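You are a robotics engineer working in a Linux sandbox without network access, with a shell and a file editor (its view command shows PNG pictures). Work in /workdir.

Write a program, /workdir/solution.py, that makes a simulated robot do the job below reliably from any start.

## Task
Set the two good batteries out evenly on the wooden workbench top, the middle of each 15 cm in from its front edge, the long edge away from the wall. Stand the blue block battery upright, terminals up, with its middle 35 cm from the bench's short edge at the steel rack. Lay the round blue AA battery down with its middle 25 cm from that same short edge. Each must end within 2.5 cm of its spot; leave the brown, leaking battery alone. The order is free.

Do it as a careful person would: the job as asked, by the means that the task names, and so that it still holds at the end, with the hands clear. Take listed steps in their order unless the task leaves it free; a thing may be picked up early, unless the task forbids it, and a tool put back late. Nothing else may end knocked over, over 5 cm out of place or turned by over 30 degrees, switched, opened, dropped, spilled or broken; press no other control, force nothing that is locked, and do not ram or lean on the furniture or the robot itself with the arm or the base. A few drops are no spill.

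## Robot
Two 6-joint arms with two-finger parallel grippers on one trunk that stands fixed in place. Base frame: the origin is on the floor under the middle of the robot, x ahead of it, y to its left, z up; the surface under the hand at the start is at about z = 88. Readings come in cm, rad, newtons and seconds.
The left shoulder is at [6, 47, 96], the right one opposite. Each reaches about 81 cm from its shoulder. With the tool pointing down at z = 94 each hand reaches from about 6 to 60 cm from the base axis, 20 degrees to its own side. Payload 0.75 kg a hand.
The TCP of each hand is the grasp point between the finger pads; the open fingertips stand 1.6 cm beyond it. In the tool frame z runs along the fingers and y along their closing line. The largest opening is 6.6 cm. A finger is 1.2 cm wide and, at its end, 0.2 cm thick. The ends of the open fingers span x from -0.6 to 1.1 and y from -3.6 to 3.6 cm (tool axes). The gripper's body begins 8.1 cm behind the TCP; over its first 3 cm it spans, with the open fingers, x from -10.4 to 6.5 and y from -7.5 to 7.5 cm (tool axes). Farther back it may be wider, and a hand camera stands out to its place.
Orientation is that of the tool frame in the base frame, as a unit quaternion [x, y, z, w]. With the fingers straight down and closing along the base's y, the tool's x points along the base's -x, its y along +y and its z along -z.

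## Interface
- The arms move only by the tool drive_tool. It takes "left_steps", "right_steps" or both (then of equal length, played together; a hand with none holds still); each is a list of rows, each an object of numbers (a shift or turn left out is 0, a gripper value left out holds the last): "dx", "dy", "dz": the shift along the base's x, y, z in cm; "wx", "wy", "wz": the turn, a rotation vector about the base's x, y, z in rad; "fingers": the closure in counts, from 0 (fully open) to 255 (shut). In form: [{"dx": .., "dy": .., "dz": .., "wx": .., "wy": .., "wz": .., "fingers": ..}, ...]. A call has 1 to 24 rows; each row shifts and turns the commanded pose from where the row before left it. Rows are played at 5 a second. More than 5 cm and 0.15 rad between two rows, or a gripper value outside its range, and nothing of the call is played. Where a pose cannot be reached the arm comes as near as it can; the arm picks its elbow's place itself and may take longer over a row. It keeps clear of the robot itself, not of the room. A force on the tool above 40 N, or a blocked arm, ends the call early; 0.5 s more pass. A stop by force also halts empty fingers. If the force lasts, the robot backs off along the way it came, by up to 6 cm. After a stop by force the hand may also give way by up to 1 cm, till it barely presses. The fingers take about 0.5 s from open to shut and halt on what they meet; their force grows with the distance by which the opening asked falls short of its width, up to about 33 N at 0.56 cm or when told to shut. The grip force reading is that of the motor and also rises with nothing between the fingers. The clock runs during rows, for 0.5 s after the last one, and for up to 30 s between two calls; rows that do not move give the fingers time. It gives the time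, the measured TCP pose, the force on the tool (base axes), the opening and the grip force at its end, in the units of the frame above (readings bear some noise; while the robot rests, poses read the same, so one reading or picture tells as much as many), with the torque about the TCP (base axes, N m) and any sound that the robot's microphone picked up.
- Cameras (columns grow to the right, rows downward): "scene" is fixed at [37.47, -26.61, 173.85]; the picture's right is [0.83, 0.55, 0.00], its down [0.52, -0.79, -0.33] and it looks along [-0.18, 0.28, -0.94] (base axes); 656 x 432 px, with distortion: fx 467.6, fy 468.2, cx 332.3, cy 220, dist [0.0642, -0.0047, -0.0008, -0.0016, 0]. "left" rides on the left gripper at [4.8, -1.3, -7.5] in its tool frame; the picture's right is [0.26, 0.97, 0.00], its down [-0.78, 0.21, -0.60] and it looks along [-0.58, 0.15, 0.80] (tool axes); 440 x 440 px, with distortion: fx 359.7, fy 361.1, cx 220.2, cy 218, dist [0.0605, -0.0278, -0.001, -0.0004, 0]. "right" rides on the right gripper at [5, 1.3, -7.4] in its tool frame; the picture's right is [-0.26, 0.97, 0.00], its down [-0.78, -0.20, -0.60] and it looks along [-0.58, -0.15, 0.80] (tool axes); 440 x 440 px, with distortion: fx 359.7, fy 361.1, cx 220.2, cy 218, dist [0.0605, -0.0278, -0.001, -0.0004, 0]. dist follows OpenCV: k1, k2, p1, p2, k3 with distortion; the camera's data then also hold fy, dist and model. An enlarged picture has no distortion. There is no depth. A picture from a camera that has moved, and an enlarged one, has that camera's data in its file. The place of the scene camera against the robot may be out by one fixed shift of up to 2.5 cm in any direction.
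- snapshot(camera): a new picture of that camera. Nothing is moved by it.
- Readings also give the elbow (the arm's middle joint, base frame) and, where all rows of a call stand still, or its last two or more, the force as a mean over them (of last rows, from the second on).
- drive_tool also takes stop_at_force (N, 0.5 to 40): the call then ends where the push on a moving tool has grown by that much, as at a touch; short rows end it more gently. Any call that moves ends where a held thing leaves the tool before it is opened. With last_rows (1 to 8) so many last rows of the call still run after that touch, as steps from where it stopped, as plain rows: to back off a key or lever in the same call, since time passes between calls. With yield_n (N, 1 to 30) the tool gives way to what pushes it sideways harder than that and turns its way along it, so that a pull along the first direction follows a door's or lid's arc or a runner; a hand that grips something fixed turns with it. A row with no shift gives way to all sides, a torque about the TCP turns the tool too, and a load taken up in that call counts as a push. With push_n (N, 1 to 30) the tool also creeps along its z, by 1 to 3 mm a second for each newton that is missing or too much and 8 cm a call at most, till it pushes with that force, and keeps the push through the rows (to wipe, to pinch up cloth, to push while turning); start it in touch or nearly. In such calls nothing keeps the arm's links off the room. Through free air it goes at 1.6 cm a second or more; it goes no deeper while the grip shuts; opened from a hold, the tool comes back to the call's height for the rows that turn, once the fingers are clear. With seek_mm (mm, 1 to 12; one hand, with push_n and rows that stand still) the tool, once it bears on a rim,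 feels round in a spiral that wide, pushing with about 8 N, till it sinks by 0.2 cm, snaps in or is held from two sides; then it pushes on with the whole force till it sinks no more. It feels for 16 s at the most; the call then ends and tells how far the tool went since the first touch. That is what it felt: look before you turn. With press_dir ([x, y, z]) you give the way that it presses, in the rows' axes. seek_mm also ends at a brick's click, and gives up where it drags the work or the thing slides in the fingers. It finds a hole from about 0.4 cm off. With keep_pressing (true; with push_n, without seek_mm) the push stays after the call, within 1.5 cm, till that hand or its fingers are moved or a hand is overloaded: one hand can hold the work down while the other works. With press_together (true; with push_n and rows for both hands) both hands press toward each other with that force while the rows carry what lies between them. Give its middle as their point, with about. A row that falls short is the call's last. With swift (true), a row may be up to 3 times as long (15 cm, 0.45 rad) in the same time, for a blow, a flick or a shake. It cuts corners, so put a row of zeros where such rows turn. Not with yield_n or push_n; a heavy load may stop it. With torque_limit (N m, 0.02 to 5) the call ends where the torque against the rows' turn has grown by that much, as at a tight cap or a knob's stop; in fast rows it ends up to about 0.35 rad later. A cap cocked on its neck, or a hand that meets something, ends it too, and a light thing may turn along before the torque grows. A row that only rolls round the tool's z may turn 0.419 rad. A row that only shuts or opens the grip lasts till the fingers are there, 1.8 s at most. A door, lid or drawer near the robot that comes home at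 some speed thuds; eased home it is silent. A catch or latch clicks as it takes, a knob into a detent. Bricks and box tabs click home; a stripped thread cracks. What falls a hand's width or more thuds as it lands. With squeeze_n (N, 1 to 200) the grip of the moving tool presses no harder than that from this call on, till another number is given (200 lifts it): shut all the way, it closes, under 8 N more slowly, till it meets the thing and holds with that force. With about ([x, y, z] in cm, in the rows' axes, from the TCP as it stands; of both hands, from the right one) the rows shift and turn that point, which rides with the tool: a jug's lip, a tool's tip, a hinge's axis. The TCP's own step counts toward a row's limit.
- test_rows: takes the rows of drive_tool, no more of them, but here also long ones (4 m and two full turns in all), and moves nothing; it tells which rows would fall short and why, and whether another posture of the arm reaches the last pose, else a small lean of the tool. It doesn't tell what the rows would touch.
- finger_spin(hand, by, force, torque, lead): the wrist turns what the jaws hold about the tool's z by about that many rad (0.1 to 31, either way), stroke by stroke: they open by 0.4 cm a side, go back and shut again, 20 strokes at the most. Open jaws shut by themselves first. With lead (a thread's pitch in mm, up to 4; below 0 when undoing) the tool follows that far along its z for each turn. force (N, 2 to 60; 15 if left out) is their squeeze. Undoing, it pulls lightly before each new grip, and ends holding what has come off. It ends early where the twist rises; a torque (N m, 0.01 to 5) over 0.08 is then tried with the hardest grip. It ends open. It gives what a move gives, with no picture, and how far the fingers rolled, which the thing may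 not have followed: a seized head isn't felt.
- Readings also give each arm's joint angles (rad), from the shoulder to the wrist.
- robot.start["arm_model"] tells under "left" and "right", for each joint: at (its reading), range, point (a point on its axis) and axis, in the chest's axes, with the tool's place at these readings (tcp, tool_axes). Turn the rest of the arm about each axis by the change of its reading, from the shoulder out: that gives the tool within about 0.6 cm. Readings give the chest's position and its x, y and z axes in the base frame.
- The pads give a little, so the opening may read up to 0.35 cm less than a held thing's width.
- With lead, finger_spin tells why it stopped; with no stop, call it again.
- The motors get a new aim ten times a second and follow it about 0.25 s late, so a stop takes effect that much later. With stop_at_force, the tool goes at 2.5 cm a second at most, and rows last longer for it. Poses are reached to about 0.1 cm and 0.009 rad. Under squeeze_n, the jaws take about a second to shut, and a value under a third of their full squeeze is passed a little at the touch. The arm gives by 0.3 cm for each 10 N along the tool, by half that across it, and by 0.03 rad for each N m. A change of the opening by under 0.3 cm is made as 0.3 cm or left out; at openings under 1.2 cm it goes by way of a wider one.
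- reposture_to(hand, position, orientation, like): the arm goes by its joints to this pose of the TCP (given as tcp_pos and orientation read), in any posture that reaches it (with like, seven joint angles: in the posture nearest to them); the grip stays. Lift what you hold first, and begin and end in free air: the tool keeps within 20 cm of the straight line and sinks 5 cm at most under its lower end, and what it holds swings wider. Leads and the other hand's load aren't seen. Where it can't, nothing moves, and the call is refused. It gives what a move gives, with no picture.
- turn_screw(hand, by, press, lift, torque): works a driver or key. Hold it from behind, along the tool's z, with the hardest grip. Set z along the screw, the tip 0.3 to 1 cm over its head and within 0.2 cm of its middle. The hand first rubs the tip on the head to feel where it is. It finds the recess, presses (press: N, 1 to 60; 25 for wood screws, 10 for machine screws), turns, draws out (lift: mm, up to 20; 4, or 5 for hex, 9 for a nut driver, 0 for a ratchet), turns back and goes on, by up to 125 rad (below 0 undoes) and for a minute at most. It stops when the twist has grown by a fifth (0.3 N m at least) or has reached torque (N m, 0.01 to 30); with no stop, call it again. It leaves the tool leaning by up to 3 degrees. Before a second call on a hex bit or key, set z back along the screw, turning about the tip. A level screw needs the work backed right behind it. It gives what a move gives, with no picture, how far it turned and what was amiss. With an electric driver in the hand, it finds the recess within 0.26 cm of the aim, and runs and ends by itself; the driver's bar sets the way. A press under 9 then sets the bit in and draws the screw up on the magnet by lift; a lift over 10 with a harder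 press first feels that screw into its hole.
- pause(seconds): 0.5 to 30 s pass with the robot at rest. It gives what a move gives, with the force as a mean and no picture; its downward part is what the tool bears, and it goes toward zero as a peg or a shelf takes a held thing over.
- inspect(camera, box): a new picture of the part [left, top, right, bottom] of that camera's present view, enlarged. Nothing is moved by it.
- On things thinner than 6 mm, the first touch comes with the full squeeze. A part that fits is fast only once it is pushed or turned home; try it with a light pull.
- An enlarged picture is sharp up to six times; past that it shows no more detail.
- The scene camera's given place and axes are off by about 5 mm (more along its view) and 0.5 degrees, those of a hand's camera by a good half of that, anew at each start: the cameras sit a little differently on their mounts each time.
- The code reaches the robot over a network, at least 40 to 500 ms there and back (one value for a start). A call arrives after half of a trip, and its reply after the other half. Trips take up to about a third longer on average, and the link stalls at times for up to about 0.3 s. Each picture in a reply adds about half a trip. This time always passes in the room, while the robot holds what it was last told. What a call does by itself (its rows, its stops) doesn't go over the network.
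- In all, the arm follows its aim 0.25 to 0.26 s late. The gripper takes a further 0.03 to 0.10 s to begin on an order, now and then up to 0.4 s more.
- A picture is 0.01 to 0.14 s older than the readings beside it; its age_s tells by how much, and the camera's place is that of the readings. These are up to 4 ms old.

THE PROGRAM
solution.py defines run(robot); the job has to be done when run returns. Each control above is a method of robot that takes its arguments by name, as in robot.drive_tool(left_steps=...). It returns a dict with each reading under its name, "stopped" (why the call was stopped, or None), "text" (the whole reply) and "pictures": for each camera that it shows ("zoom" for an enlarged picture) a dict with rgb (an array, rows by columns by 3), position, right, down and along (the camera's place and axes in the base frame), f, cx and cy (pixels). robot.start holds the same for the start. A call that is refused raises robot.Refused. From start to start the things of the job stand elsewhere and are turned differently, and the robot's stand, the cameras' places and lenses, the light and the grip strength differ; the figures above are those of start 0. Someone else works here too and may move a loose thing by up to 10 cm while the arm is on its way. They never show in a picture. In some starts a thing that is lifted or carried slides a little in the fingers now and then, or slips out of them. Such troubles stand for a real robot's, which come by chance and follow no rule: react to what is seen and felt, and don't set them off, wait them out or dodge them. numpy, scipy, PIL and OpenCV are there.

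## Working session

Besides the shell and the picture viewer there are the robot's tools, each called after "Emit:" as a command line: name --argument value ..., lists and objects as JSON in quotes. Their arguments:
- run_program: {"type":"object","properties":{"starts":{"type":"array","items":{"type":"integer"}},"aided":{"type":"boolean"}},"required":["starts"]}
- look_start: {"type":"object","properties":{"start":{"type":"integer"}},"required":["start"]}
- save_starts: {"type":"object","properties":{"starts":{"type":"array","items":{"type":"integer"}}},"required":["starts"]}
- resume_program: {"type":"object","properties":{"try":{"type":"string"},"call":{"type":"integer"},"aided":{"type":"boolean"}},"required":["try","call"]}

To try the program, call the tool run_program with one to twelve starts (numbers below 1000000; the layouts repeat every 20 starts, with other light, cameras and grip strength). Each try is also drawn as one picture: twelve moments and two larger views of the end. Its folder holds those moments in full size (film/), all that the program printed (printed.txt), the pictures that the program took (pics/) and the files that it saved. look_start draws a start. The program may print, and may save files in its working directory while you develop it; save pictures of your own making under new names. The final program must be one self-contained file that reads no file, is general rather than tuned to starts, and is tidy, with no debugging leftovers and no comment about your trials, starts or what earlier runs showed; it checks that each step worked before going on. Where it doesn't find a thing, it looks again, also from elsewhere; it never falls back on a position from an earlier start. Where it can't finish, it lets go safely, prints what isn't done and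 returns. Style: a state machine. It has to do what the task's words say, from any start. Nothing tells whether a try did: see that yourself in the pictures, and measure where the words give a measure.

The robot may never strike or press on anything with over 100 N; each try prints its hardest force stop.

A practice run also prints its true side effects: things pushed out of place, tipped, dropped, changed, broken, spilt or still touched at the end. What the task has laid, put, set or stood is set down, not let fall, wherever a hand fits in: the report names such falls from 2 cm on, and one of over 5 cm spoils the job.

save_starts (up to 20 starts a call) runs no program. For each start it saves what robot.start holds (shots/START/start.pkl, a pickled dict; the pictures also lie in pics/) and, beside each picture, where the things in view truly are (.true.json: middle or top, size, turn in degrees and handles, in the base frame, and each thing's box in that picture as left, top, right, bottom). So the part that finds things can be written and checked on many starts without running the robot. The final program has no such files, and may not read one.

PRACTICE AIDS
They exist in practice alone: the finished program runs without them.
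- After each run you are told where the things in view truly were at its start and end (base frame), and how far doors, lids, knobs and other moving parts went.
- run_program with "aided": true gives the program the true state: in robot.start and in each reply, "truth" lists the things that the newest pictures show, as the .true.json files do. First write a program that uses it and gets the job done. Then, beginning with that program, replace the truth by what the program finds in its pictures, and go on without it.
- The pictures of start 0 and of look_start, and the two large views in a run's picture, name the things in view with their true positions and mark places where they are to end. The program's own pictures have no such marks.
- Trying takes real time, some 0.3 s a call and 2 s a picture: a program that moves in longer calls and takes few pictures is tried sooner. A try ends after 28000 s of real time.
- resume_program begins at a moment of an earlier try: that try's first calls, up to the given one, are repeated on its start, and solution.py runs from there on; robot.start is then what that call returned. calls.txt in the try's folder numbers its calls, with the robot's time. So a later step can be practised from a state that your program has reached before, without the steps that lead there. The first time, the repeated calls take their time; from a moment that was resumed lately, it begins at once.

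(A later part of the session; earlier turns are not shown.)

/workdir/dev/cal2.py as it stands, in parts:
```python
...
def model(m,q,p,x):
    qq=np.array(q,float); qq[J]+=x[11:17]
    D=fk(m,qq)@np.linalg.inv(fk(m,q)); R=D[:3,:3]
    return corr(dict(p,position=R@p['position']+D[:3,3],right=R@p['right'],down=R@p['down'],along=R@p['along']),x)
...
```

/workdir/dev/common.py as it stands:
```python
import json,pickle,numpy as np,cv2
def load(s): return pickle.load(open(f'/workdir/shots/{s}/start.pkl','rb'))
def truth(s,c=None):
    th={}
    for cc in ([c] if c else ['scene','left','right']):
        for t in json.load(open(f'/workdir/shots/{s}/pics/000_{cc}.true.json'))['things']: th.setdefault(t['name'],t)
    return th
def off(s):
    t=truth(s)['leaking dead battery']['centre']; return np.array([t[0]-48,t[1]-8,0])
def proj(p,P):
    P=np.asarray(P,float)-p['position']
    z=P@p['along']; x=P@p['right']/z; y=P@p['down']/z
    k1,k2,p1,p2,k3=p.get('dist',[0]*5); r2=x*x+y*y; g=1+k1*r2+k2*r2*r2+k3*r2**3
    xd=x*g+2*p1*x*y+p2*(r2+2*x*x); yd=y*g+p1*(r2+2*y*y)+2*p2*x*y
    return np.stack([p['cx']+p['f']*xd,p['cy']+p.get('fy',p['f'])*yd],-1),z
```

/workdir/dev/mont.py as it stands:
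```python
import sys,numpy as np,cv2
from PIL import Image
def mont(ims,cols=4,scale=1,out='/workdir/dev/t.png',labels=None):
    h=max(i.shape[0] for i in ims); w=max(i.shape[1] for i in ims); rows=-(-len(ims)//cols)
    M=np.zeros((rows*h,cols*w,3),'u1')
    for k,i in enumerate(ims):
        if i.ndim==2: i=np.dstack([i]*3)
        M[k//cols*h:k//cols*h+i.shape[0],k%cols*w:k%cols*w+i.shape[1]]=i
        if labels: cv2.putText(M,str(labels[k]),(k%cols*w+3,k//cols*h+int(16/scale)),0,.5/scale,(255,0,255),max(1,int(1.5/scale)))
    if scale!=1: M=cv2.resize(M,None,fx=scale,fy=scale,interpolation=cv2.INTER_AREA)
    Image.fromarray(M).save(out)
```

Emit:
run_program --starts '[0,1,2,3,5,7,8,9,10,13,16,18]'

```text
start 0: the program ran to its end; ended at 71 s after 40 calls; force stops 0; side effects: none; picture: runs/006_start0/film.png
truly, at the start (base frame, cm): block battery middle [40.7, 10.2, 90.4], turned 112.0 degrees; workbench top top [52.6, 45.0, 88.0], turned -90.0 degrees; aa battery middle [30.3, -29.5, 88.7], turned -30.0 degrees; leaking dead battery middle [48.0, 8.0, 88.7], turned -90.0 degrees; desk lamp middle [58.7, -21.0, 110.8], turned -110.0 degrees; insulating tape middle [35.6, 31.0, 88.9], turned -90.0 degrees; desk lamp switch middle [63.8, -27.9, 90.2], slid to -0.0 (shut 0.0, open 0.2)
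truly, at the end (base frame, cm): block battery middle [40.7, 10.2, 90.4], turned 112.0 degrees; workbench top top [52.6, 45.0, 88.0], turned -90.0 degrees; aa battery middle [30.3, -29.5, 88.7], turned -30.0 degrees; insulating tape middle [35.6, 31.0, 88.9], turned -90.0 degrees; kitchen scale tare button middle [31.0, 51.5, 89.9], slid to -0.0 (shut 0.0, open 0.2); leaking dead battery middle [48.0, 8.0, 88.7], turned -90.0 degrees; kitchen scale middle [39.6, 57.0, 88.9], turned -90.0 degrees; desk lamp middle [58.7, -21.0, 110.8], turned -110.0 degrees
truly, parts that move: desk lamp switch slides from 0 (shut) to 2 (open) mm: -0 at the start, -0 to -0 on the way, -0 at the end; kitchen scale tare button slides from 0 (shut) to 2 (open) mm: -0 at the start, -0 to -0 on the way, -0 at the end
right [ 26  -6 104] err [ 0.19 -0.08 -1.37] 2.3 [2.3, 5.1, -4.0] 6.59 None 35.1

start 1: the program ran to its end; ended at 66 s after 40 calls; force stops 0; side effects: none; picture: runs/006_start1/film.png
truly, at the start (base frame, cm): block battery middle [44.7, 24.8, 90.4], turned -76.0 degrees; aa battery middle [37.1, -22.8, 88.7], turned -30.0 degrees; sponge middle [37.6, 87.0, 89.6]; kitchen scale middle [44.6, 57.0, 88.9], turned -90.0 degrees; leaking dead battery middle [53.0, 8.0, 88.7], turned -90.0 degrees; desk lamp middle [63.7, -21.0, 110.8], turned -110.0 degrees; desk lamp switch middle [68.8, -27.9, 90.2], slid to -0.0 (shut 0.0, open 0.2); insulating tape middle [40.6, 31.0, 88.9], turned -90.0 degrees
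truly, at the end (base frame, cm): block battery middle [44.7, 24.8, 90.4], turned -76.0 degrees; workbench top top [57.6, 45.0, 88.0], turned -90.0 degrees; aa battery middle [37.1, -22.8, 88.7], turned -30.0 degrees; insulating tape middle [40.6, 31.0, 88.9], turned -90.0 degrees; kitchen scale tare button middle [36.0, 51.5, 89.9], slid to -0.0 (shut 0.0, open 0.2); kitchen scale middle [44.6, 57.0, 88.9], turned -90.0 degrees; leaking dead battery middle [53.0, 8.0, 88.7], turned -90.0 degrees; right workbench drawer middle [45.3, 9.6, 75.8], slid to 0.0 (shut 0.0, open 38.5)
truly, parts that move: desk lamp switch slides from 0 (shut) to 2 (open) mm: -0 at the start, -0 to -0 on the way, -0 at the end; right workbench drawer slides from 0 (shut) to 385 (open) mm: 0 at the start, 0 to 0 on the way, 0 at the end; kitchen scale tare button slides from 0 (shut) to 2 (open) mm: -0 at the start, -0 to -0 on the way, -0 at the end
right [ 26  -6 104] err [ 0.12 -0.17 -1.52] 2.5 [2.5, 3.1, -4.1] 6.59 None 34.1
left [ 32   8 100] err [-0.04 -0.13 -1.24] 2.0 [7.5, -16.4, 1.2] 6.59 None 51.9

start 2: the program ran to its end; ended at 67 s after 40 calls; force stops 0; side effects: none; picture: runs/006_start2/film.png
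truly, at the start (base frame, cm): block battery middle [29.8, 11.5, 90.4], turned 87.0 degrees; workbench top top [52.6, 40.0, 88.0], turned -90.0 degrees; aa battery middle [29.2, -25.2, 88.7], turned -30.0 degrees; leaking dead battery middle [48.0, 3.0, 88.7], turned -90.0 degrees; insulating tape middle [35.6, 26.0, 88.9], turned -90.0 degrees; right workbench drawer middle [40.3, 4.6, 75.8], slid to 0.0 (shut 0.0, open 38.5); desk lamp middle [58.7, -26.0, 110.8], turned -110.0 degrees; desk lamp switch middle [63.8, -32.9, 90.2], slid to -0.0 (shut 0.0, open 0.2); battery bin middle [67.6, 13.0, 94.2], turned -90.0 degrees
truly, at the end (base frame, cm): block battery middle [29.8, 11.5, 90.4], turned 87.0 degrees; workbench top top [52.6, 40.0, 88.0], turned -90.0 degrees; aa battery middle [29.2, -25.2, 88.7], turned -30.0 degrees; insulating tape middle [35.6, 26.0, 88.9], turned -90.0 degrees; kitchen scale tare button middle [31.0, 46.5, 89.9], slid to -0.0 (shut 0.0, open 0.2); kitchen scale middle [39.6, 52.0, 88.9], turned -90.0 degrees; leaking dead battery middle [48.0, 3.0, 88.7], turned -90.0 degrees; desk lamp middle [58.7, -26.0, 110.8], turned -110.0 degrees; right workbench drawer middle [40.3, 4.6, 75.8], slid to 0.0 (shut 0.0, open 38.5)
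truly, parts that move: right workbench drawer slides from 0 (shut) to 385 (open) mm: 0 at the start, 0 to 0 on the way, 0 at the end; desk lamp switch slides from 0 (shut) to 2 (open) mm: -0 at the start, -0 to -0 on the way, -0 at the end; kitchen scale tare button slides from 0 (shut) to 2 (open) mm: -0 at the start, -0 to -0 on the way, -0 at the end
right [ 26  -6 104] err [ 0.07 -0.14 -1.67] 2.6 [1.7, 2.6, -4.8] 6.59 None 33.4

start 3: the program ran to its end; ended at 66 s after 40 calls; force stops 0; side effects: none; picture: runs/006_start3/film.png
truly, at the start (base frame, cm): block battery middle [36.9, 20.2, 90.4], turned 61.0 degrees; workbench top top [52.6, 45.0, 88.0], turned -90.0 degrees; aa battery middle [31.5, -27.1, 88.7], turned -30.0 degrees; leaking dead battery middle [48.0, 8.0, 88.7], turned -90.0 degrees; insulating tape middle [35.6, 31.0, 88.9], turned -90.0 degrees; desk lamp middle [58.7, -21.0, 110.8], turned -110.0 degrees; desk lamp switch middle [63.8, -27.9, 90.2], slid to -0.0 (shut 0.0, open 0.2); battery bin middle [67.6, 18.0, 94.2], turned -90.0 degrees; kitchen scale tare button middle [31.0, 51.5, 89.9], slid to -0.0 (shut 0.0, open 0.2)
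truly, at the end (base frame, cm): block battery middle [36.9, 20.2, 90.4], turned 61.0 degrees; workbench top top [52.6, 45.0, 88.0], turned -90.0 degrees; aa battery middle [31.5, -27.1, 88.7], turned -30.0 degrees; insulating tape middle [35.6, 31.0, 88.9], turned -90.0 degrees; kitchen scale tare button middle [31.0, 51.5, 89.9], slid to -0.0 (shut 0.0, open 0.2); leaking dead battery middle [48.0, 8.0, 88.7], turned -90.0 degrees; kitchen scale middle [39.6, 57.0, 88.9], turned -90.0 degrees; desk lamp middle [58.7, -21.0, 110.8], turned -110.0 degrees
truly, parts that move: desk lamp switch slides from 0 (shut) to 2 (open) mm: -0 at the start, -0 to -0 on the way, -0 at the end; kitchen scale tare button slides from 0 (shut) to 2 (open) mm: -0 at the start, -0 to -0 on the way, -0 at the end; radio tuning knob turns from 0 (shut) to 270 (open) degrees: 0 at the start, 0 to 0 on the way, 0 at the end
right [ 27  -8 102] err [ 0.01  0.02 -1.27] 1.7 [10.2, 17.6, 3.1] 6.59 None 29.6
right [ 26  -6 104] err [-0.05 -0.2  -1.6 ] 2.6 [3.2, 8.4, -2.4] 6.59 None 33.0

start 5: the program ran to its end; ended at 68 s after 40 calls; force stops 0; side effects: none; picture: runs/006_start5/film.png
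truly, at the start (base frame, cm): block battery middle [40.9, 15.7, 90.4], turned -32.0 degrees; workbench top top [52.6, 45.0, 88.0], turned -90.0 degrees; aa battery middle [34.4, -24.6, 88.7], turned -30.0 degrees; leaking dead battery middle [48.0, 8.0, 88.7], turned -90.0 degrees; insulating tape middle [35.6, 31.0, 88.9], turned -90.0 degrees; desk lamp middle [58.7, -21.0, 110.8], turned -110.0 degrees; battery bin middle [67.6, 18.0, 94.2], turned -90.0 degrees; desk lamp switch middle [63.8, -27.9, 90.2], slid to -0.0 (shut 0.0, open 0.2)
truly, at the end (base frame, cm): block battery middle [40.9, 15.7, 90.4], turned -32.0 degrees; workbench top top [52.6, 45.0, 88.0], turned -90.0 degrees; aa battery middle [34.4, -24.6, 88.7], turned -30.0 degrees; insulating tape middle [35.6, 31.0, 88.9], turned -90.0 degrees; kitchen scale tare button middle [31.0, 51.5, 89.9], slid to -0.0 (shut 0.0, open 0.2); leaking dead battery middle [48.0, 8.0, 88.7], turned -90.0 degrees; kitchen scale middle [39.6, 57.0, 88.9], turned -90.0 degrees; desk lamp middle [58.7, -21.0, 110.8], turned -110.0 degrees
truly, parts that move: desk lamp switch slides from 0 (shut) to 2 (open) mm: -0 at the start, -0 to -0 on the way, -0 at the end; kitchen scale tare button slides from 0 (shut) to 2 (open) mm: -0 at the start, -0 to -0 on the way, -0 at the end
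right [ 26  -6 104] err [ 0.19 -0.17 -1.51] 2.3 [-0.4, -1.3, -7.6] 6.59 None 33.5

start 7: the program ran to its end; ended at 69 s after 40 calls; force stops 0; side effects: none; picture: runs/006_start7/film.png
truly, at the start (base frame, cm): block battery middle [50.4, 13.5, 90.4], turned -29.0 degrees; aa battery middle [37.6, -32.5, 88.7], turned -30.0 degrees; kitchen scale middle [44.6, 52.0, 88.9], turned -90.0 degrees; sponge middle [37.6, 82.0, 89.6]; leaking dead battery middle [53.0, 3.0, 88.7], turned -90.0 degrees; desk lamp middle [63.7, -26.0, 110.8], turned -110.0 degrees; insulating tape middle [40.6, 26.0, 88.9], turned -90.0 degrees
truly, at the end (base frame, cm): block battery middle [50.4, 13.5, 90.4], turned -29.0 degrees; workbench top top [57.6, 40.0, 88.0], turned -90.0 degrees; aa battery middle [37.6, -32.5, 88.7], turned -30.0 degrees; insulating tape middle [40.6, 26.0, 88.9], turned -90.0 degrees; kitchen scale middle [44.6, 52.0, 88.9], turned -90.0 degrees; leaking dead battery middle [53.0, 3.0, 88.7], turned -90.0 degrees
truly, parts that move: right workbench drawer slides from 0 (shut) to 385 (open) mm: 0 at the start, 0 to 0 on the way, 0 at the end; desk lamp switch slides from 0 (shut) to 2 (open) mm: -0 at the start, -0 to -0 on the way, -0 at the end; kitchen scale tare button slides from 0 (shut) to 2 (open) mm: -0 at the start, -0 to -0 on the way, -0 at the end
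right [ 27  -8 102] err [-0.06  0.09 -1.25] 1.6 [9.0, 17.6, 3.3] 6.6 None 31.6
right [ 26  -6 104] err [ 0.11 -0.11 -1.41] 2.3 [0.9, -0.1, -6.7] 6.6 None 35.1
left [ 40  22 122] err [ 0.49 -0.21 -1.21] 2.0 [-0.5, -0.1, -8.5] 6.6 None 61.7

start 8: the program ran to its end; ended at 70 s after 40 calls; force stops 0; side effects: none; picture: runs/006_start8/film.png
truly, at the start (base frame, cm): block battery middle [34.9, 18.7, 90.4], turned -35.0 degrees; aa battery middle [29.0, -22.5, 88.7], turned -30.0 degrees; leaking dead battery middle [53.0, 13.0, 88.7], turned -90.0 degrees; insulating tape middle [40.6, 36.0, 88.9], turned -90.0 degrees; right workbench drawer middle [45.3, 14.6, 75.8], slid to 0.0 (shut 0.0, open 38.5); desk lamp middle [63.7, -16.0, 110.8], turned -110.0 degrees
truly, at the end (base frame, cm): block battery middle [34.9, 18.7, 90.4], turned -35.0 degrees; workbench top top [57.6, 50.0, 88.0], turned -90.0 degrees; aa battery middle [29.0, -22.5, 88.7], turned -30.0 degrees; insulating tape middle [40.6, 36.0, 88.9], turned -90.0 degrees; kitchen scale tare button middle [36.0, 56.5, 89.9], slid to -0.0 (shut 0.0, open 0.2); leaking dead battery middle [53.0, 13.0, 88.7], turned -90.0 degrees; right workbench drawer middle [45.3, 14.6, 75.8], slid to 0.0 (shut 0.0, open 38.5)
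truly, parts that move: right workbench drawer slides from 0 (shut) to 385 (open) mm: 0 at the start, 0 to 0 on the way, 0 at the end; kitchen scale tare button slides from 0 (shut) to 2 (open) mm: -0 at the start, -0 to -0 on the way, -0 at the end
right [ 26  -6 104] err [ 0.21 -0.13 -1.6 ] 2.7 [0.8, 3.1, -5.8] 6.6 None 34.7
left [ 40  22 122] err [ 0.56 -0.09 -1.23] 3.6 [2.2, -1.4, -5.8] 6.6 None 62.2

start 9: the program ran to its end; ended at 60 s after 40 calls; force stops 0; side effects: none; picture: runs/006_start9/film.png
truly, at the start (base frame, cm): block battery middle [42.5, 20.1, 90.4], turned 88.0 degrees; aa battery middle [29.3, -19.9, 88.7], turned -30.0 degrees; leaking dead battery middle [48.0, 13.0, 88.7], turned -90.0 degrees; insulating tape middle [35.6, 36.0, 88.9], turned -90.0 degrees; desk lamp middle [58.7, -16.0, 110.8], turned -110.0 degrees; desk lamp switch middle [63.8, -22.9, 90.2], slid to -0.0 (shut 0.0, open 0.2)
truly, at the end (base frame, cm): block battery middle [42.5, 20.1, 90.4], turned 88.0 degrees; workbench top top [52.6, 50.0, 88.0], turned -90.0 degrees; aa battery middle [29.3, -19.9, 88.7], turned -30.0 degrees; insulating tape middle [35.6, 36.0, 88.9], turned -90.0 degrees; kitchen scale tare button middle [31.0, 56.5, 89.9], slid to -0.0 (shut 0.0, open 0.2); leaking dead battery middle [48.0, 13.0, 88.7], turned -90.0 degrees; kitchen scale middle [39.6, 62.0, 88.9], turned -90.0 degrees; desk lamp middle [58.7, -16.0, 110.8], turned -110.0 degrees
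truly, parts that move: desk lamp switch slides from 0 (shut) to 2 (open) mm: -0 at the start, -0 to -0 on the way, -0 at the end; kitchen scale tare button slides from 0 (shut) to 2 (open) mm: -0 at the start, -0 to -0 on the way, -0 at the end

start 10: the program ran to its end; ended at 70 s after 40 calls; force stops 0; side effects: none; picture: runs/006_start10/film.png
truly, at the start (base frame, cm): block battery middle [37.9, 19.3, 90.4], turned -178.0 degrees; aa battery middle [24.8, -9.2, 88.7], turned -30.0 degrees; leaking dead battery middle [48.0, 8.0, 88.7], turned -90.0 degrees; insulating tape middle [35.6, 31.0, 88.9], turned -90.0 degrees; desk lamp middle [58.7, -21.0, 110.8], turned -110.0 degrees
truly, at the end (base frame, cm): block battery middle [37.9, 19.3, 90.4], turned -178.0 degrees; workbench top top [52.6, 45.0, 88.0], turned -90.0 degrees; aa battery middle [24.8, -9.2, 88.7], turned -30.0 degrees; insulating tape middle [35.6, 31.0, 88.9], turned -90.0 degrees; leaking dead battery middle [48.0, 8.0, 88.7], turned -90.0 degrees; kitchen scale middle [39.6, 57.0, 88.9], turned -90.0 degrees; desk lamp middle [58.7, -21.0, 110.8], turned -110.0 degrees
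truly, parts that move: desk lamp switch slides from 0 (shut) to 2 (open) mm: -0 at the start, -0 to -0 on the way, -0 at the end; kitchen scale tare button slides from 0 (shut) to 2 (open) mm: -0 at the start, -0 to -0 on the way, -0 at the end
right [ 26  -6 104] err [ 0.12 -0.27 -1.46] 2.7 [0.2, -0.8, -5.5] 6.6 None 34.5

start 13: the program ran to its end; ended at 59 s after 40 calls; force stops 0; side effects: none; picture: runs/006_start13/film.png
truly, at the start (base frame, cm): block battery middle [23.0, 19.5, 90.4], turned 105.0 degrees; workbench top top [52.6, 45.0, 88.0], turned -90.0 degrees; aa battery middle [25.6, -16.1, 88.7], turned -30.0 degrees; insulating tape middle [35.6, 31.0, 88.9], turned -90.0 degrees; leaking dead battery middle [48.0, 8.0, 88.7], turned -90.0 degrees; desk lamp middle [58.7, -21.0, 110.8], turned -110.0 degrees; desk lamp switch middle [63.8, -27.9, 90.2], slid to -0.0 (shut 0.0, open 0.2)
truly, at the end (base frame, cm): block battery middle [23.0, 19.5, 90.4], turned 105.0 degrees; workbench top top [52.6, 45.0, 88.0], turned -90.0 degrees; aa battery middle [25.6, -16.1, 88.7], turned -30.0 degrees; insulating tape middle [35.6, 31.0, 88.9], turned -90.0 degrees; kitchen scale tare button middle [31.0, 51.5, 89.9], slid to -0.0 (shut 0.0, open 0.2); leaking dead battery middle [48.0, 8.0, 88.7], turned -90.0 degrees; kitchen scale middle [39.6, 57.0, 88.9], turned -90.0 degrees; desk lamp middle [58.7, -21.0, 110.8], turned -110.0 degrees
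truly, parts that move: desk lamp switch slides from 0 (shut) to 2 (open) mm: -0 at the start, -0 to -0 on the way, -0 at the end; kitchen scale tare button slides from 0 (shut) to 2 (open) mm: -0 at the start, -0 to -0 on the way, -0 at the end; radio tuning knob turns from 0 (shut) to 270 (open) degrees: 0 at the start, 0 to 0 on the way, 0 at the end
right [ 26  -6 104] err [ 0.16 -0.16 -1.41] 2.4 [2.0, 2.5, -3.5] 6.6 None 29.4
left [ 40  22 122] err [ 0.53 -0.01 -1.2 ] 3.5 [0.7, -0.1, -7.6] 6.6 None 52.2

start 16: the program ran to its end; ended at 60 s after 40 calls; force stops 0; side effects: none; picture: runs/006_start16/film.png
truly, at the start (base frame, cm): block battery middle [36.0, 21.6, 90.4], turned 113.0 degrees; workbench top top [52.6, 45.0, 88.0], turned -90.0 degrees; aa battery middle [28.0, -23.1, 88.7], turned -30.0 degrees; leaking dead battery middle [48.0, 8.0, 88.7], turned -90.0 degrees; insulating tape middle [35.6, 31.0, 88.9], turned -90.0 degrees; desk lamp middle [58.7, -21.0, 110.8], turned -110.0 degrees; desk lamp switch middle [63.8, -27.9, 90.2], slid to -0.0 (shut 0.0, open 0.2)
truly, at the end (base frame, cm): block battery middle [36.0, 21.6, 90.4], turned 113.0 degrees; workbench top top [52.6, 45.0, 88.0], turned -90.0 degrees; aa battery middle [28.0, -23.1, 88.7], turned -30.0 degrees; insulating tape middle [35.6, 31.0, 88.9], turned -90.0 degrees; kitchen scale tare button middle [31.0, 51.5, 89.9], slid to -0.0 (shut 0.0, open 0.2); kitchen scale middle [39.6, 57.0, 88.9], turned -90.0 degrees; desk lamp middle [58.7, -21.0, 110.8], turned -110.0 degrees
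truly, parts that move: desk lamp switch slides from 0 (shut) to 2 (open) mm: -0 at the start, -0 to -0 on the way, -0 at the end; kitchen scale tare button slides from 0 (shut) to 2 (open) mm: -0 at the start, -0 to -0 on the way, -0 at the end
right [ 26  -6 104] err [ 0.08 -0.13 -1.47] 2.5 [2.4, 5.1, -4.6] 6.6 None 30.2

start 18: the program ran to its end; ended at 62 s after 40 calls; force stops 0; side effects: none; picture: runs/006_start18/film.png
truly, at the start (base frame, cm): block battery middle [47.5, 21.1, 90.4], turned -144.0 degrees; workbench top top [57.6, 40.0, 88.0], turned -90.0 degrees; aa battery middle [29.6, -21.2, 88.7], turned -30.0 degrees; sponge middle [37.6, 82.0, 89.6]; kitchen scale middle [44.6, 52.0, 88.9], turned -90.0 degrees; desk lamp middle [63.7, -26.0, 110.8], turned -110.0 degrees; leaking dead battery middle [53.0, 3.0, 88.7], turned -90.0 degrees; desk lamp switch middle [68.8, -32.9, 90.2], slid to -0.0 (shut 0.0, open 0.2); right workbench drawer middle [45.3, 4.6, 75.8], slid to 0.0 (shut 0.0, open 38.5)
truly, at the end (base frame, cm): block battery middle [47.5, 21.1, 90.4], turned -144.0 degrees; workbench top top [57.6, 40.0, 88.0], turned -90.0 degrees; aa battery middle [29.6, -21.2, 88.7], turned -30.0 degrees; insulating tape middle [40.6, 26.0, 88.9], turned -90.0 degrees; kitchen scale middle [44.6, 52.0, 88.9], turned -90.0 degrees; leaking dead battery middle [53.0, 3.0, 88.7], turned -90.0 degrees
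truly, parts that move: desk lamp switch slides from 0 (shut) to 2 (open) mm: -0 at the start, -0 to -0 on the way, -0 at the end; right workbench drawer slides from 0 (shut) to 385 (open) mm: 0 at the start, 0 to 0 on the way, 0 at the end; kitchen scale tare button slides from 0 (shut) to 2 (open) mm: -0 at the start, -0 to -0 on the way, -0 at the end
right [ 27  -8 102] err [ 0.09  0.21 -1.24] 1.5 [8.1, 15.7, 1.1] 6.6 None 28.8
right [ 26  -6 104] err [ 0.17 -0.08 -1.67] 2.4 [1.6, 0.9, -7.9] 6.6 None 31.9
```

```bash
cd /workdir/dev; python3 -c "
import pickle
from mont import *
L=pickle.load(open('../runs/006_start8/log.pkl','rb'))
ims=[p['rgb'] for r in L[1:] for c,p in r['pictures'].items() if c!='scene']
mont(ims,7,.55,labels=list(range(len(ims))))
"
```

```text
(no output)
```

View /workdir/dev/t.png

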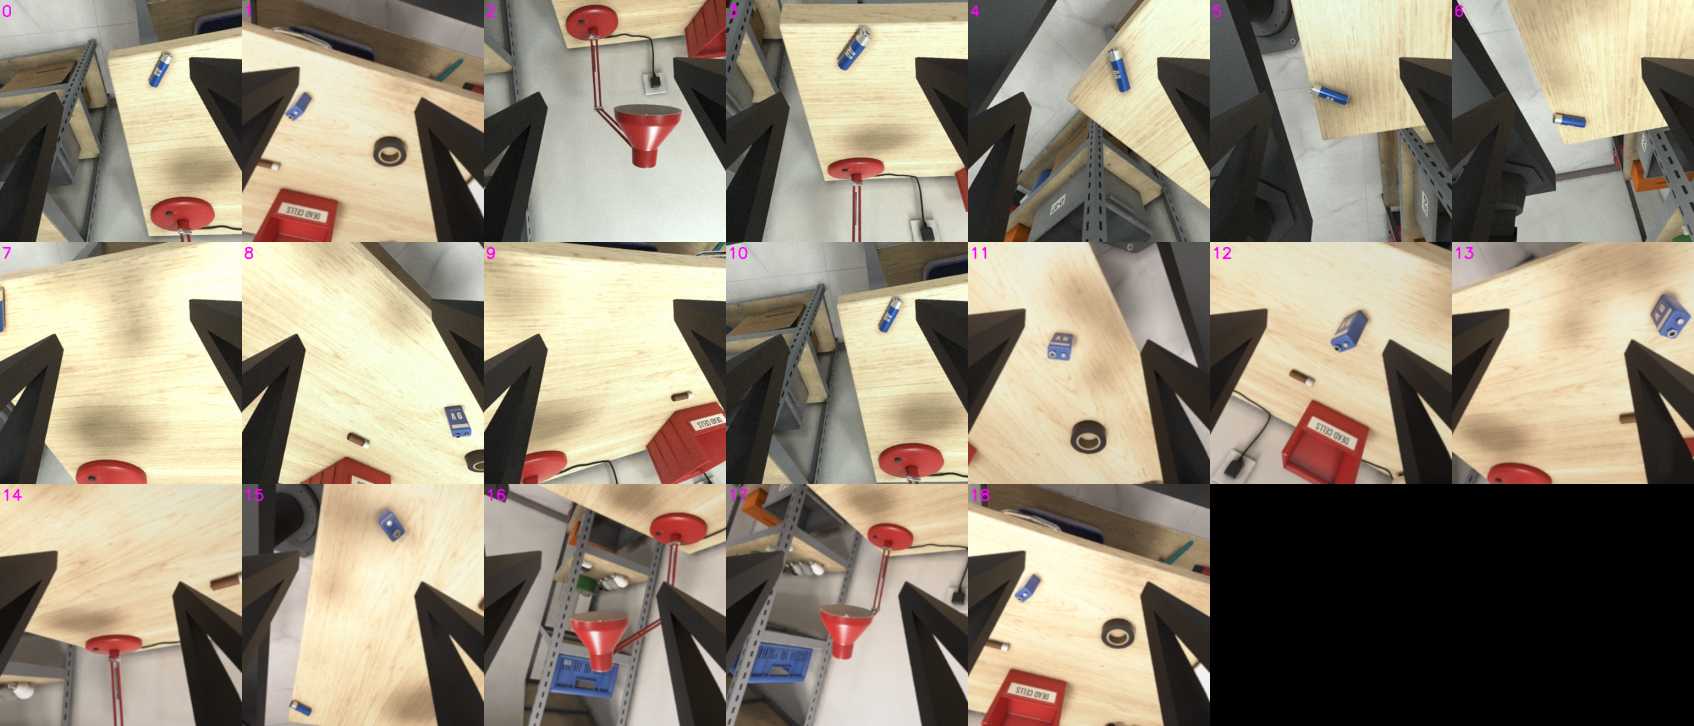

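```bash
mkdir -p /workdir/parts && cd /workdir/parts && cat > p1_head.py <<'E'
"""Set the block battery and the AA battery out on the workbench.

The hand cameras survey the bench first. The wood grain in these pictures
calibrates both arms; the same pictures give the bench's edges and whatever
stands or hangs in the way. A state machine then finds, grips, carries and sets
down one battery after the other, and measures the result before it ends.

Lengths are in cm, forces in N, angles in rad unless a name says otherwise.
Poses are 4 x 4 matrices in the base frame.
"""
import itertools
from dataclasses import dataclass, replace

import cv2
import numpy as np
from scipy import ndimage
from scipy.optimize import least_squares
from scipy.spatial.transform import Rotation

# The job.
FROM_FRONT = 15.0
FROM_END = {"AA battery": 25.0, "block battery": 35.0}
TOLERANCE = 2.5
GOOD_ENOUGH = 1.2

# The robot.
BENCH_HEIGHT_GUESS = 88.0
FULL_OPENING = 6.6
TIP_LENGTH = 1.7
UP = np.array([0.0, 0.0, 1.0])


class Trouble(Exception):
    """A step did not work out."""


E
cat > p2_geom.py <<'E'
# ------------------------------------------------------------------ geometry

def turn(axis, angle):
    """Rotation matrices about axis 0, 1 or 2, for one angle or an array of them."""
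    angle = np.asarray(angle, float)
    i, j = (axis + 1) % 3, (axis + 2) % 3
    matrix = np.zeros(angle.shape + (3, 3))
    matrix[..., axis, axis] = 1.0
    matrix[..., i, i] = matrix[..., j, j] = np.cos(angle)
    matrix[..., j, i] = np.sin(angle)
    matrix[..., i, j] = -matrix[..., j, i]
    return matrix


def frame(rotation, position):
    pose = np.zeros(np.shape(rotation)[:-2] + (4, 4))
    pose[..., :3, :3] = rotation
    pose[..., :3, 3] = position
    pose[..., 3, 3] = 1.0
    return pose


def apply(pose, points):
    return points @ np.swapaxes(pose[..., :3, :3], -1, -2) + pose[..., None, :3, 3]


def shifted(pose, shift):
    return frame(pose[:3, :3], pose[:3, 3] + shift)


def difference(start, end):
    """The shift and the rotation vector that lead from one pose to another."""
    rotation = Rotation.from_matrix(end[:3, :3] @ start[:3, :3].T)
    return end[:3, 3] - start[:3, 3], rotation.as_rotvec()


def moved(pose, shift, rotation_vector):
    rotation = Rotation.from_rotvec(rotation_vector).as_matrix()
    return frame(rotation @ pose[:3, :3], pose[:3, 3] + shift)


def hand_pose(position, yaw, lean=0.0, roll=0.0):
    """Fingers down, camera facing along yaw; lean swings the fingertips that way."""
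    return frame(turn(2, yaw) @ turn(1, -lean) @ turn(0, roll) @ turn(1, np.pi), position)


def heading(vector):
    return np.arctan2(vector[1], vector[0])


def box_corners(half_sizes):
    return np.array(list(itertools.product((-1, 1), repeat=3))) * half_sizes


class Chain:
    """An arm's geometry. Its angles: swing, rise, fold, roll, bend and spin."""

    def __init__(self, model, chest):
        points = apply(chest, np.array(model["point"] + [model["tcp"]]))
        self.shoulder = points[1]
        self.upper, self.fore, self.hand = np.linalg.norm(
            points[[3, 5, 7]] - points[[1, 3, 5]], axis=1)
        roll, bend, spin = (model["range"][joint][1] for joint in (4, 5, 6))
        self.lowest = np.array([-np.pi, 0.22, 0.35, 0.9 - roll, 0.4, 0.15 - spin])
        self.highest = np.array([np.pi, 2.6, 2.6, roll - 0.9, bend - 0.08, spin - 0.15])

    def links(self, angles):
        """Elbow, wrist and tool pose."""
        swing, rise, fold, roll, bend, spin = np.moveaxis(angles, -1, 0)
        axes = turn(2, swing) @ turn(1, -rise)
        elbow = self.shoulder + self.upper * axes[..., 0]
        axes = axes @ turn(1, fold)
        wrist = elbow + self.fore * axes[..., 0]
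        axes = axes @ turn(0, roll) @ turn(1, bend) @ turn(0, spin) @ turn(1, np.pi / 2)
        return elbow, wrist, frame(axes, wrist + self.hand * axes[..., 2])

    def pose(self, angles):
        return self.links(angles)[2]

    def angles(self, pose):
        """The elbow-up posture; out of reach, the arm is stretched straight."""
        x, y, z = np.moveaxis(
            pose[..., :3, 3] - self.hand * pose[..., :3, 2] - self.shoulder, -1, 0)
        a, b = self.upper, self.fore
        cosine = (x * x + y * y + z * z - a * a - b * b) / (2 * a * b)
        fold = np.arccos(np.clip(cosine, -1, 1))
        swing = np.arctan2(y, x)
        rise = np.arctan2(z, np.hypot(x, y)) + np.arctan2(b * np.sin(fold), a + b * np.cos(fold))
        rest = turn(1, rise - fold) @ turn(2, -swing) @ pose[..., :3, :3] @ turn(1, -np.pi / 2)
        roll = np.arctan2(rest[..., 1, 0], -rest[..., 2, 0])
        bend = np.arccos(np.clip(rest[..., 0, 0], -1, 1))
        spin = np.arctan2(rest[..., 0, 1], rest[..., 0, 2])
        return np.stack([swing, rise, fold, roll, bend, spin], -1)

    def margin(self, angles):
        """How far the posture is from the nearest joint limit."""
        return np.minimum(angles - self.lowest, self.highest - angles).min(-1)


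E
cat > p3_arm.py <<'E'
# ---------------------------------------------------------------------- arms

def camera_pose(picture):
    axes = np.column_stack([picture["right"], picture["down"], picture["along"]])
    return frame(Rotation.from_matrix(axes).as_matrix(), picture["position"])


class Arm:
    """One arm and its camera.

    `errors` holds the offsets of the six joints, the turn and the shift of the
    camera on its mount, and the shift of the shoulder. All poses that go in and
    out are corrected for them.
    """

    ERROR_SPREAD = np.r_[np.radians([1, 1, 1, 3, 3, 3, 0.4, 0.4, 0.4]), [0.35] * 3, [0.1] * 3]

    def __init__(self, robot, side):
        self.robot, self.side, self.reading = robot, side, robot.start
        chest = frame(np.transpose(robot.start["chest axes"]), robot.start["chest position"])
        self.chain = Chain(robot.start["arm_model"][side], chest)
        self.command = self.reported()
        self.mount = np.linalg.inv(self.command) @ camera_pose(robot.start["pictures"][side])
        self.errors = np.zeros(len(self.ERROR_SPREAD))
        self.finger_mask = None

    def read(self, name):
        return self.reading[f"{self.side}_{name}"]

    def reported(self):
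        return frame(Rotation.from_quat(self.read("orientation")).as_matrix(), self.read("tcp_pos"))

    def tool(self, angles):
        pose = self.chain.pose(angles + self.errors[:6])
        pose[..., :3, 3] += self.errors[12:]
        return pose

    def lens(self):
        """The camera's pose in the tool frame."""
        return self.mount @ moved(np.eye(4), self.errors[9:12], self.errors[6:9])

    def angles(self, pose):
        pose = frame(pose[..., :3, :3], pose[..., :3, 3] - self.errors[12:])
        return self.chain.angles(pose) - self.errors[:6]

    def pose(self):
        return self.tool(self.chain.angles(self.reported()))

    def look(self):
        return View(self, self.robot.snapshot(camera=self.side)["pictures"][self.side])


E
cat > p4_view.py <<'E'
# ------------------------------------------------------------------ pictures

def disc(radius):
    return cv2.getStructuringElement(cv2.MORPH_ELLIPSE, (2 * radius + 1,) * 2)


def grown(mask, radius):
    return cv2.dilate(mask.astype(np.uint8), disc(radius)) > 0


def shrunk(mask, radius):
    return ~grown(~mask, radius)


class View:
    """A picture of a hand camera, freed of distortion and sorted by colour."""

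    def __init__(self, arm, picture):
        self.arm = arm
        self.angles = arm.chain.angles(camera_pose(picture) @ np.linalg.inv(arm.mount))
        self.optics = np.array([[picture["f"], 0, picture["cx"]],
                                [0, picture.get("fy", picture["f"]), picture["cy"]], [0, 0, 1]])
        distortion = np.array(picture.get("dist", np.zeros(5)), float)
        rgb = picture["rgb"].astype(np.float32)
        self.rgb = cv2.undistort(rgb, self.optics, distortion)
        self.inside = cv2.undistort(np.ones_like(rgb[..., 0]), self.optics, distortion) > 0.999
        self.inside[[0, -1]] = self.inside[:, [0, -1]] = False

        red, green, blue = cv2.split(cv2.GaussianBlur(self.rgb, (0, 0), 1.0))
        self.brightness = red / np.percentile(red, 90)
        self.warmth = (red - blue) / (red + blue + 30)
        self.red = red > 1.55 * green + 12
        self.wood = ((self.brightness > 0.42) & (self.warmth > 0.02)
                     & (red < 1.4 * green) & self.inside)

    def camera(self):
        return self.arm.tool(self.angles) @ self.arm.lens()

    def projection(self):
        return self.optics @ np.linalg.inv(self.camera())[:3]

    def pixels(self, points):
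        """Where points appear; those behind the camera fall outside the picture."""
        matrix = self.projection()
        image = points @ matrix[:, :3].T + matrix[:, 3]
        depth = image[..., 2:]
        return np.where(depth > 1.0, image[..., :2] / np.maximum(depth, 1.0), -1.0)

    def sample(self, image, points):
        """The image's values at these points, zero outside of the picture."""
        height, width = image.shape[:2]
        column, row = np.moveaxis(np.rint(self.pixels(points)).astype(int), -1, 0)
        row, column = row.clip(0, height - 1), column.clip(0, width - 1)
        values = image[row, column]
        values[~self.inside[row, column]] = 0
        return values

    def rays(self, pixels):
        """Directions in the camera's frame."""
        return np.c_[pixels, np.ones(len(pixels))] @ np.linalg.inv(self.optics).T

    def on_plane(self, pixels, height):
        return meet_plane(self.camera(), self.rays(pixels), height)


def meet_plane(camera, rays, height):
    directions = np.einsum("...ij,...j->...i", camera[..., :3, :3], rays)
    origin = camera[..., :3, 3]
    return origin + directions * ((height - origin[..., 2]) / directions[..., 2])[..., None]


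class TopView:
    """A grid on the bench plane: rows run along x, columns along y."""

    ORIGIN, EXTENT = np.array([10.0, -52.0]), np.array([58.0, 100.0])

    def __init__(self, height, cell):
        self.height, self.cell = height, cell
        self.shape = tuple(np.rint(self.EXTENT / cell).astype(int))

    def points(self, cells):
        cells = np.asarray(cells, float)
        return np.c_[self.ORIGIN + self.cell * cells, np.full(len(cells), self.height)]

    def draw(self, view, image):
        to_plane = np.array([[0, self.cell, self.ORIGIN[0]], [self.cell, 0, self.ORIGIN[1]],
                             [0, 0, self.height], [0, 0, 1]])
        matrix = view.projection() @ to_plane
        top = cv2.warpPerspective(image.astype(np.float32), matrix, self.shape[::-1],
                                  flags=cv2.INTER_LINEAR | cv2.WARP_INVERSE_MAP)
        rows, columns = np.ogrid[:self.shape[0], :self.shape[1]]
        top[matrix[2, 0] * columns + matrix[2, 1] * rows + matrix[2, 2] < 1.0] = 0
        return top


E
cat > p5_cal.py <<'E'
# --------------------------------------------------------------- calibration

def grain(view, top):
    """The wood's fine pattern seen from above, and where it is visible."""
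    visible = (top.draw(view, shrunk(view.wood, 4)) > 0.99).astype(np.float32)
    shade = top.draw(view, np.log(view.rgb[..., 1] + view.rgb[..., 2] + 10)) * visible

    def smooth(width):
        sigma = width / top.cell
        return (cv2.GaussianBlur(shade, (0, 0), sigma)
                / (cv2.GaussianBlur(visible, (0, 0), sigma) + 1e-6))

    return (smooth(0.08) - smooth(0.4)) * visible, visible


def peak_offset(before, at, after):
    return 0.5 * (before - after) / min(before - 2 * at + after, -1e-9)


def find_patch(patch, area):
    """The patch's shift from the middle of the area, or None if it is not there."""
    score = cv2.matchTemplate(area, patch, cv2.TM_CCOEFF_NORMED)
    row, column = np.unravel_index(score.argmax(), score.shape)
    last = len(score) - 1
    if score[row, column] < 0.55 or min(row, column) == 0 or max(row, column) == last:
        return None
    return np.array([row + peak_offset(*score[row - 1:row + 2, column]),
                     column + peak_offset(*score[row, column - 1:column + 2])]) - last / 2


def match_grain(views, height, cell, search):
    """Pairs of sightings of the same bit of wood: view numbers, rays and their spread."""
    top = TopView(height, cell)
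    half, reach = round(1.6 / cell), round(search / cell)
    patterns, visible = zip(*(grain(view, top) for view in views))
    shown = np.array([cv2.blur(mask, (2 * half + 1,) * 2) for mask in visible]) > 0.97
    eyes = np.array([view.camera()[:3, 3] for view in views])
    border = half + reach
    sightings, spreads = [], []
    for cell_at in itertools.product(*(range(border, size - border, 3 * half // 2)
                                       for size in top.shape)):
        row, column = cell_at
        pixel_size = (((eyes - top.points([cell_at])) ** 2).sum(1)
                      / (eyes[:, 2] - height) / views[0].optics[0, 0])
        seen = [k for k in np.argsort(pixel_size) if shown[k, row, column] and pixel_size[k] < 0.25]
        for other in seen[1:]:
            shift = find_patch(
                patterns[seen[0]][row - half:row + half + 1, column - half:column + half + 1],
                patterns[other][row - border:row + border + 1, column - border:column + border + 1])
            if shift is not None:
                sightings += [(seen[0], row, column), (other, *(cell_at + shift))]
                spreads.append(0.04 + 0.5 * pixel_size[other])
    if len(spreads) < 100:
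        raise Trouble("too little of the bench top is in view")
    sightings = np.array(sightings)
    numbers, rays = sightings[:, 0].astype(int), np.zeros((len(sightings), 3))
    for number, view in enumerate(views):
        own = numbers == number
        rays[own] = view.rays(view.pixels(top.points(sightings[own, 1:])))
    return numbers, rays, np.array(spreads)


def adjust(arms, views, height, numbers, rays, spreads):
    """Fit the arms' errors and the bench height so that the sightings agree."""
    prior = np.r_[np.tile(Arm.ERROR_SPREAD, len(arms)), HZ]
    angles = np.array([view.angles for view in views])

    def gaps(scaled):
        values = scaled * prior
        cameras = np.zeros((len(views), 4, 4))
        for arm, errors in zip(arms, np.split(values[:-1], len(arms))):
            arm.errors = errors
            own = [view.arm is arm for view in views]
            cameras[own] = arm.tool(angles[own]) @ arm.lens()
        spots = meet_plane(cameras[numbers], rays, BENCH_HEIGHT_GUESS + values[-1])[:, :2]
        return (spots[::2] - spots[1::2]) / spreads[:, None]

    scaled = np.r_[np.concatenate([arm.errors for arm in arms]), height - BENCH_HEIGHT_GUESS] / prior
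    for _ in range(10):
        gap = gaps(scaled)
        size = np.linalg.norm(gap, axis=1)
        weight = np.repeat(WM / (1 + (size / max(1.0, np.median(size))) ** 2) ** 2, 2)
        slope = np.column_stack([(gaps(scaled + step) - gap).ravel() / 1e-3
                                 for step in 1e-3 * np.eye(len(scaled))])
        scaled = scaled - np.linalg.solve(slope.T * weight @ slope + np.eye(len(scaled)),
                                          slope.T * weight @ gap.ravel() + scaled)
    agree = np.linalg.norm(gaps(scaled), axis=1) < 2.0
    return BENCH_HEIGHT_GUESS + scaled[-1] * prior[-1], np.repeat(agree, 2)


def calibrate(arms, views, height):
    """Calibrate the arms on the wood grain, coarse to fine; gives the bench's height."""
    for cell, search in ((0.16, 5.0), (0.1, 1.2)):
        numbers, rays, spreads = match_grain(views, height, cell, search)
        height, agree = adjust(arms, views, height, numbers, rays, spreads)
        DBG.append((len(spreads), agree.mean(), np.bincount(numbers[agree], minlength=len(views))))
    return height

HZ=2.0; WM=0.3; DBG=[]
E
cd ../dev && cat > off.py <<'E'
import sys,glob,pickle,types,time,numpy as np,os
from common import truth,off
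from mont import mont
np.set_printoptions(precision=2,suppress=True,linewidth=220)
S=types.ModuleType('S'); sys.modules['S']=S
exec(compile(''.join(open(f).read() for f in sorted(glob.glob('/workdir/parts/p*.py'))),'/workdir/dev/all.py','exec'),S.__dict__)
open('/workdir/dev/all.py','w').write(''.join(open(f).read() for f in sorted(glob.glob('/workdir/parts/p*.py'))))
def session(run):
    L=pickle.load(open(f'/workdir/runs/{run}/log.pkl','rb'))
    rob=types.SimpleNamespace(start=L[0]); arms={h:S.Arm(rob,h) for h in('right','left')}
    views=[S.View(arms[c],p) for r in L[1:] for c,p in r['pictures'].items() if c!='scene']
    return L,arms,views
STARTS=[0,1,2,3,5,7,8,9,10,13,16,18]
E
cat > t1.py <<'E'
from off import *
for s in STARTS:
    L,arms,views=session(f'006_start{s}'); t=time.time(); S.DBG.clear()
    h=S.calibrate(list(arms.values()),views,88.)
    print(s,'h %.2f'%h,'t %.1f'%(time.time()-t),[(a,round(float(b),2)) for a,b,c in S.DBG],S.DBG[-1][2])
    for k,a in arms.items(): print('    ',k[0],np.degrees(a.errors[:6]),np.degrees(a.errors[6:9]),a.errors[9:12],a.errors[12:])
    pickle.dump((h,{k:a.errors for k,a in arms.items()}),open(f'cal_{s}.pkl','wb'))
E
python3 t1.py
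```

```text
0 h 88.00 t 1.1 [(952, 0.96), (1024, 0.99)] [105 149   0  70 123  75  66 277 114 104 101 174  94 151  83 187   3   8 146]
     r [ 0.98 -0.14  0.23 -2.96  0.42  2.17] [0.23 0.16 0.13] [0.28 0.58 0.26] [-0.01  0.03  0.01]
     l [ 1.08  0.28  0.38 -2.69  0.72 -0.87] [-0.08  0.17  0.11] [-0.04  0.41  0.19] [ 0.01 -0.03 -0.01]
1 h 88.06 t 1.0 [(957, 0.97), (987, 0.98)] [102 121   0  58 147  58  67 261 112 105  95 115  80 196 106 175   0  10 132]
     r [ 0.77 -0.03 -0.05 -0.26 -1.37 -1.48] [ 0.26 -0.17 -0.13] [-0.18 -0.01  0.33] [-0.01 -0.04  0.01]
     l [ 1.23  0.39 -0.2  -2.15  2.22 -0.98] [ 0.11 -0.16 -0.12] [-0.13  0.22  0.32] [ 0.01  0.04 -0.01]
2 h 87.97 t 1.0 [(1049, 0.97), (1075, 1.0)] [131 161   0  88 177  67  75 269 125 114 140 153  69 152 103 179   9   0 132]
     r [ 0.46 -0.43 -0.12 -1.3   0.11  4.34] [-0.26  0.04  0.1 ] [ 0.18 -0.09  0.32] [0.   0.01 0.06]
     l [-0.59 -0.25 -0.3   1.61  0.28  1.75] [-0.17 -0.04 -0.04] [0.34 0.15 0.04] [-0.   -0.01 -0.06]
3 h 87.97 t 0.9 [(808, 0.95), (983, 1.0)] [102 147   0  72 144  78  83 251 109 115  92 157  71 156 113 138   6   6 120]
     r [ 1.61 -0.3   0.09 -3.85  0.08 -0.45] [-0.24  0.17  0.14] [-0.19 -0.12  0.12] [-0.01  0.   -0.02]
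     l [ 0.76 -0.35 -0.28 -1.5   2.37  3.25] [-0.34  0.06  0.09] [0.19 0.07 0.05] [ 0.01 -0.    0.02]
5 h 88.23 t 1.0 [(894, 0.93), (1002, 0.99)] [117 159   0  78 111  44  51 263 141 119  87 169  85 157  91 172   4  14 128]
     r [ 0.35 -0.16 -0.67 -2.72  4.85  2.2 ] [0.22 0.17 0.13] [0.33 0.28 0.76] [-0.   -0.03 -0.05]
     l [ 0.35  0.15 -0.38 -2.73  1.42 -0.52] [0.25 0.18 0.14] [-0.09  0.05  0.05] [0.   0.03 0.05]
7 h 87.89 t 0.9 [(844, 0.96), (924, 0.98)] [101 138   0  67 126  39  56 237 115 102 127 115  69 137  84 174  21   0 110]
     r [ 0.01 -0.42  0.   -0.1   1.03  4.65] [-0.06 -0.06  0.02] [0.26 0.04 0.02] [ 0.01  0.03 -0.01]
     l [-0.94 -0.36 -0.08  2.47  0.83 -2.02] [-0.28  0.12  0.03] [ 0.14  0.   -0.1 ] [-0.01 -0.03  0.01]
8 h 87.92 t 0.9 [(761, 0.92), (850, 1.0)] [ 73 121   0  49  45  53  49 259 122  99  63 149  89 167 109 146   0   0 101]
     r [ 0.13 -0.2   0.06 -3.64  0.46 -3.32] [ 0.09  0.02 -0.06] [0.02 0.06 0.35] [ 0.    0.01 -0.02]
     l [-0.16  0.2   0.11 -2.79 -3.77 -0.34] [ 0.03 -0.03 -0.07] [ 0.26 -0.03 -0.68] [-0.   -0.01  0.02]
9 h 87.94 t 0.9 [(658, 0.93), (919, 1.0)] [ 64 135   0  59  87  76  84 252 119 103  78 143  55 169 101 183  17   0 109]
     r [ 2.34 -0.26  0.05 -6.1  -1.53 -0.61] [ 0.11 -0.   -0.01] [-0.04 -0.06  0.11] [-0.01  0.13  0.02]
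     l [-0.52 -0.09  0.01  2.42  0.08  1.8 ] [-0.25  0.1   0.14] [-0.15  0.22 -0.22] [ 0.01 -0.13 -0.02]
10 h 87.94 t 1.0 [(928, 0.96), (1101, 1.0)] [134 148   0 100 191  90  85 278 103 113 117 165 100 190 103 144   0  11 120]
     r [ 0.08  0.04  0.07  0.25 -0.82 -2.75] [ 0.15  0.07 -0.01] [-0.03  0.04 -0.29] [-0.02 -0.16  0.  ]
     l [ 2.49  0.27  0.01 -6.62  0.67  0.19] [-0.24 -0.37 -0.29] [ 0.15  0.2  -0.13] [ 0.02  0.16 -0.  ]
13 h 87.80 t 1.0 [(1045, 0.96), (1079, 0.97)] [111 138   0  96 179  79  85 257 111 104 125 143  78 157 106 209   0   0 122]
     r [ 0.77 -0.62 -0.16 -0.83 -1.27 -2.89] [-0.15  0.14 -0.01] [ 0.35 -0.19  0.42] [-0.   -0.    0.01]
     l [-0.44 -0.02 -0.17  1.83  0.89 -3.16] [-0.1   0.01 -0.09] [ 0.17  0.12 -0.33] [ 0.    0.   -0.01]
16 h 88.16 t 0.9 [(781, 0.98), (945, 1.0)] [102 137   5  87 108  40  55 281 126 110  96 138  63 147  93 172  14   0 112]
     r [-1.08  0.34 -0.44  2.1   3.53 -2.01] [0.4  0.3  0.13] [ 0.33 -0.14 -0.21] [ 0.01  0.04 -0.04]
     l [-0.96  0.2   0.26  1.95  0.42 -0.  ] [-0.09  0.04  0.01] [ 0.14  0.24 -0.47] [-0.01 -0.04  0.04]
18 h 88.02 t 0.9 [(899, 0.99), (940, 1.0)] [126 114   0  70 177  32  65 239 124  99 114 123  72 159  99 155   0   0 104]
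     r [-0.22  0.02  0.18 -1.23  2.68  0.28] [0.22 0.13 0.11] [-0.02  0.17 -0.23] [ 0.   -0.06 -0.01]
     l [ 0.15  0.27  0.08 -2.55 -0.17  2.73] [-0.15 -0.15 -0.06] [ 0.04  0.11 -0.17] [-0.    0.06  0.01]
```

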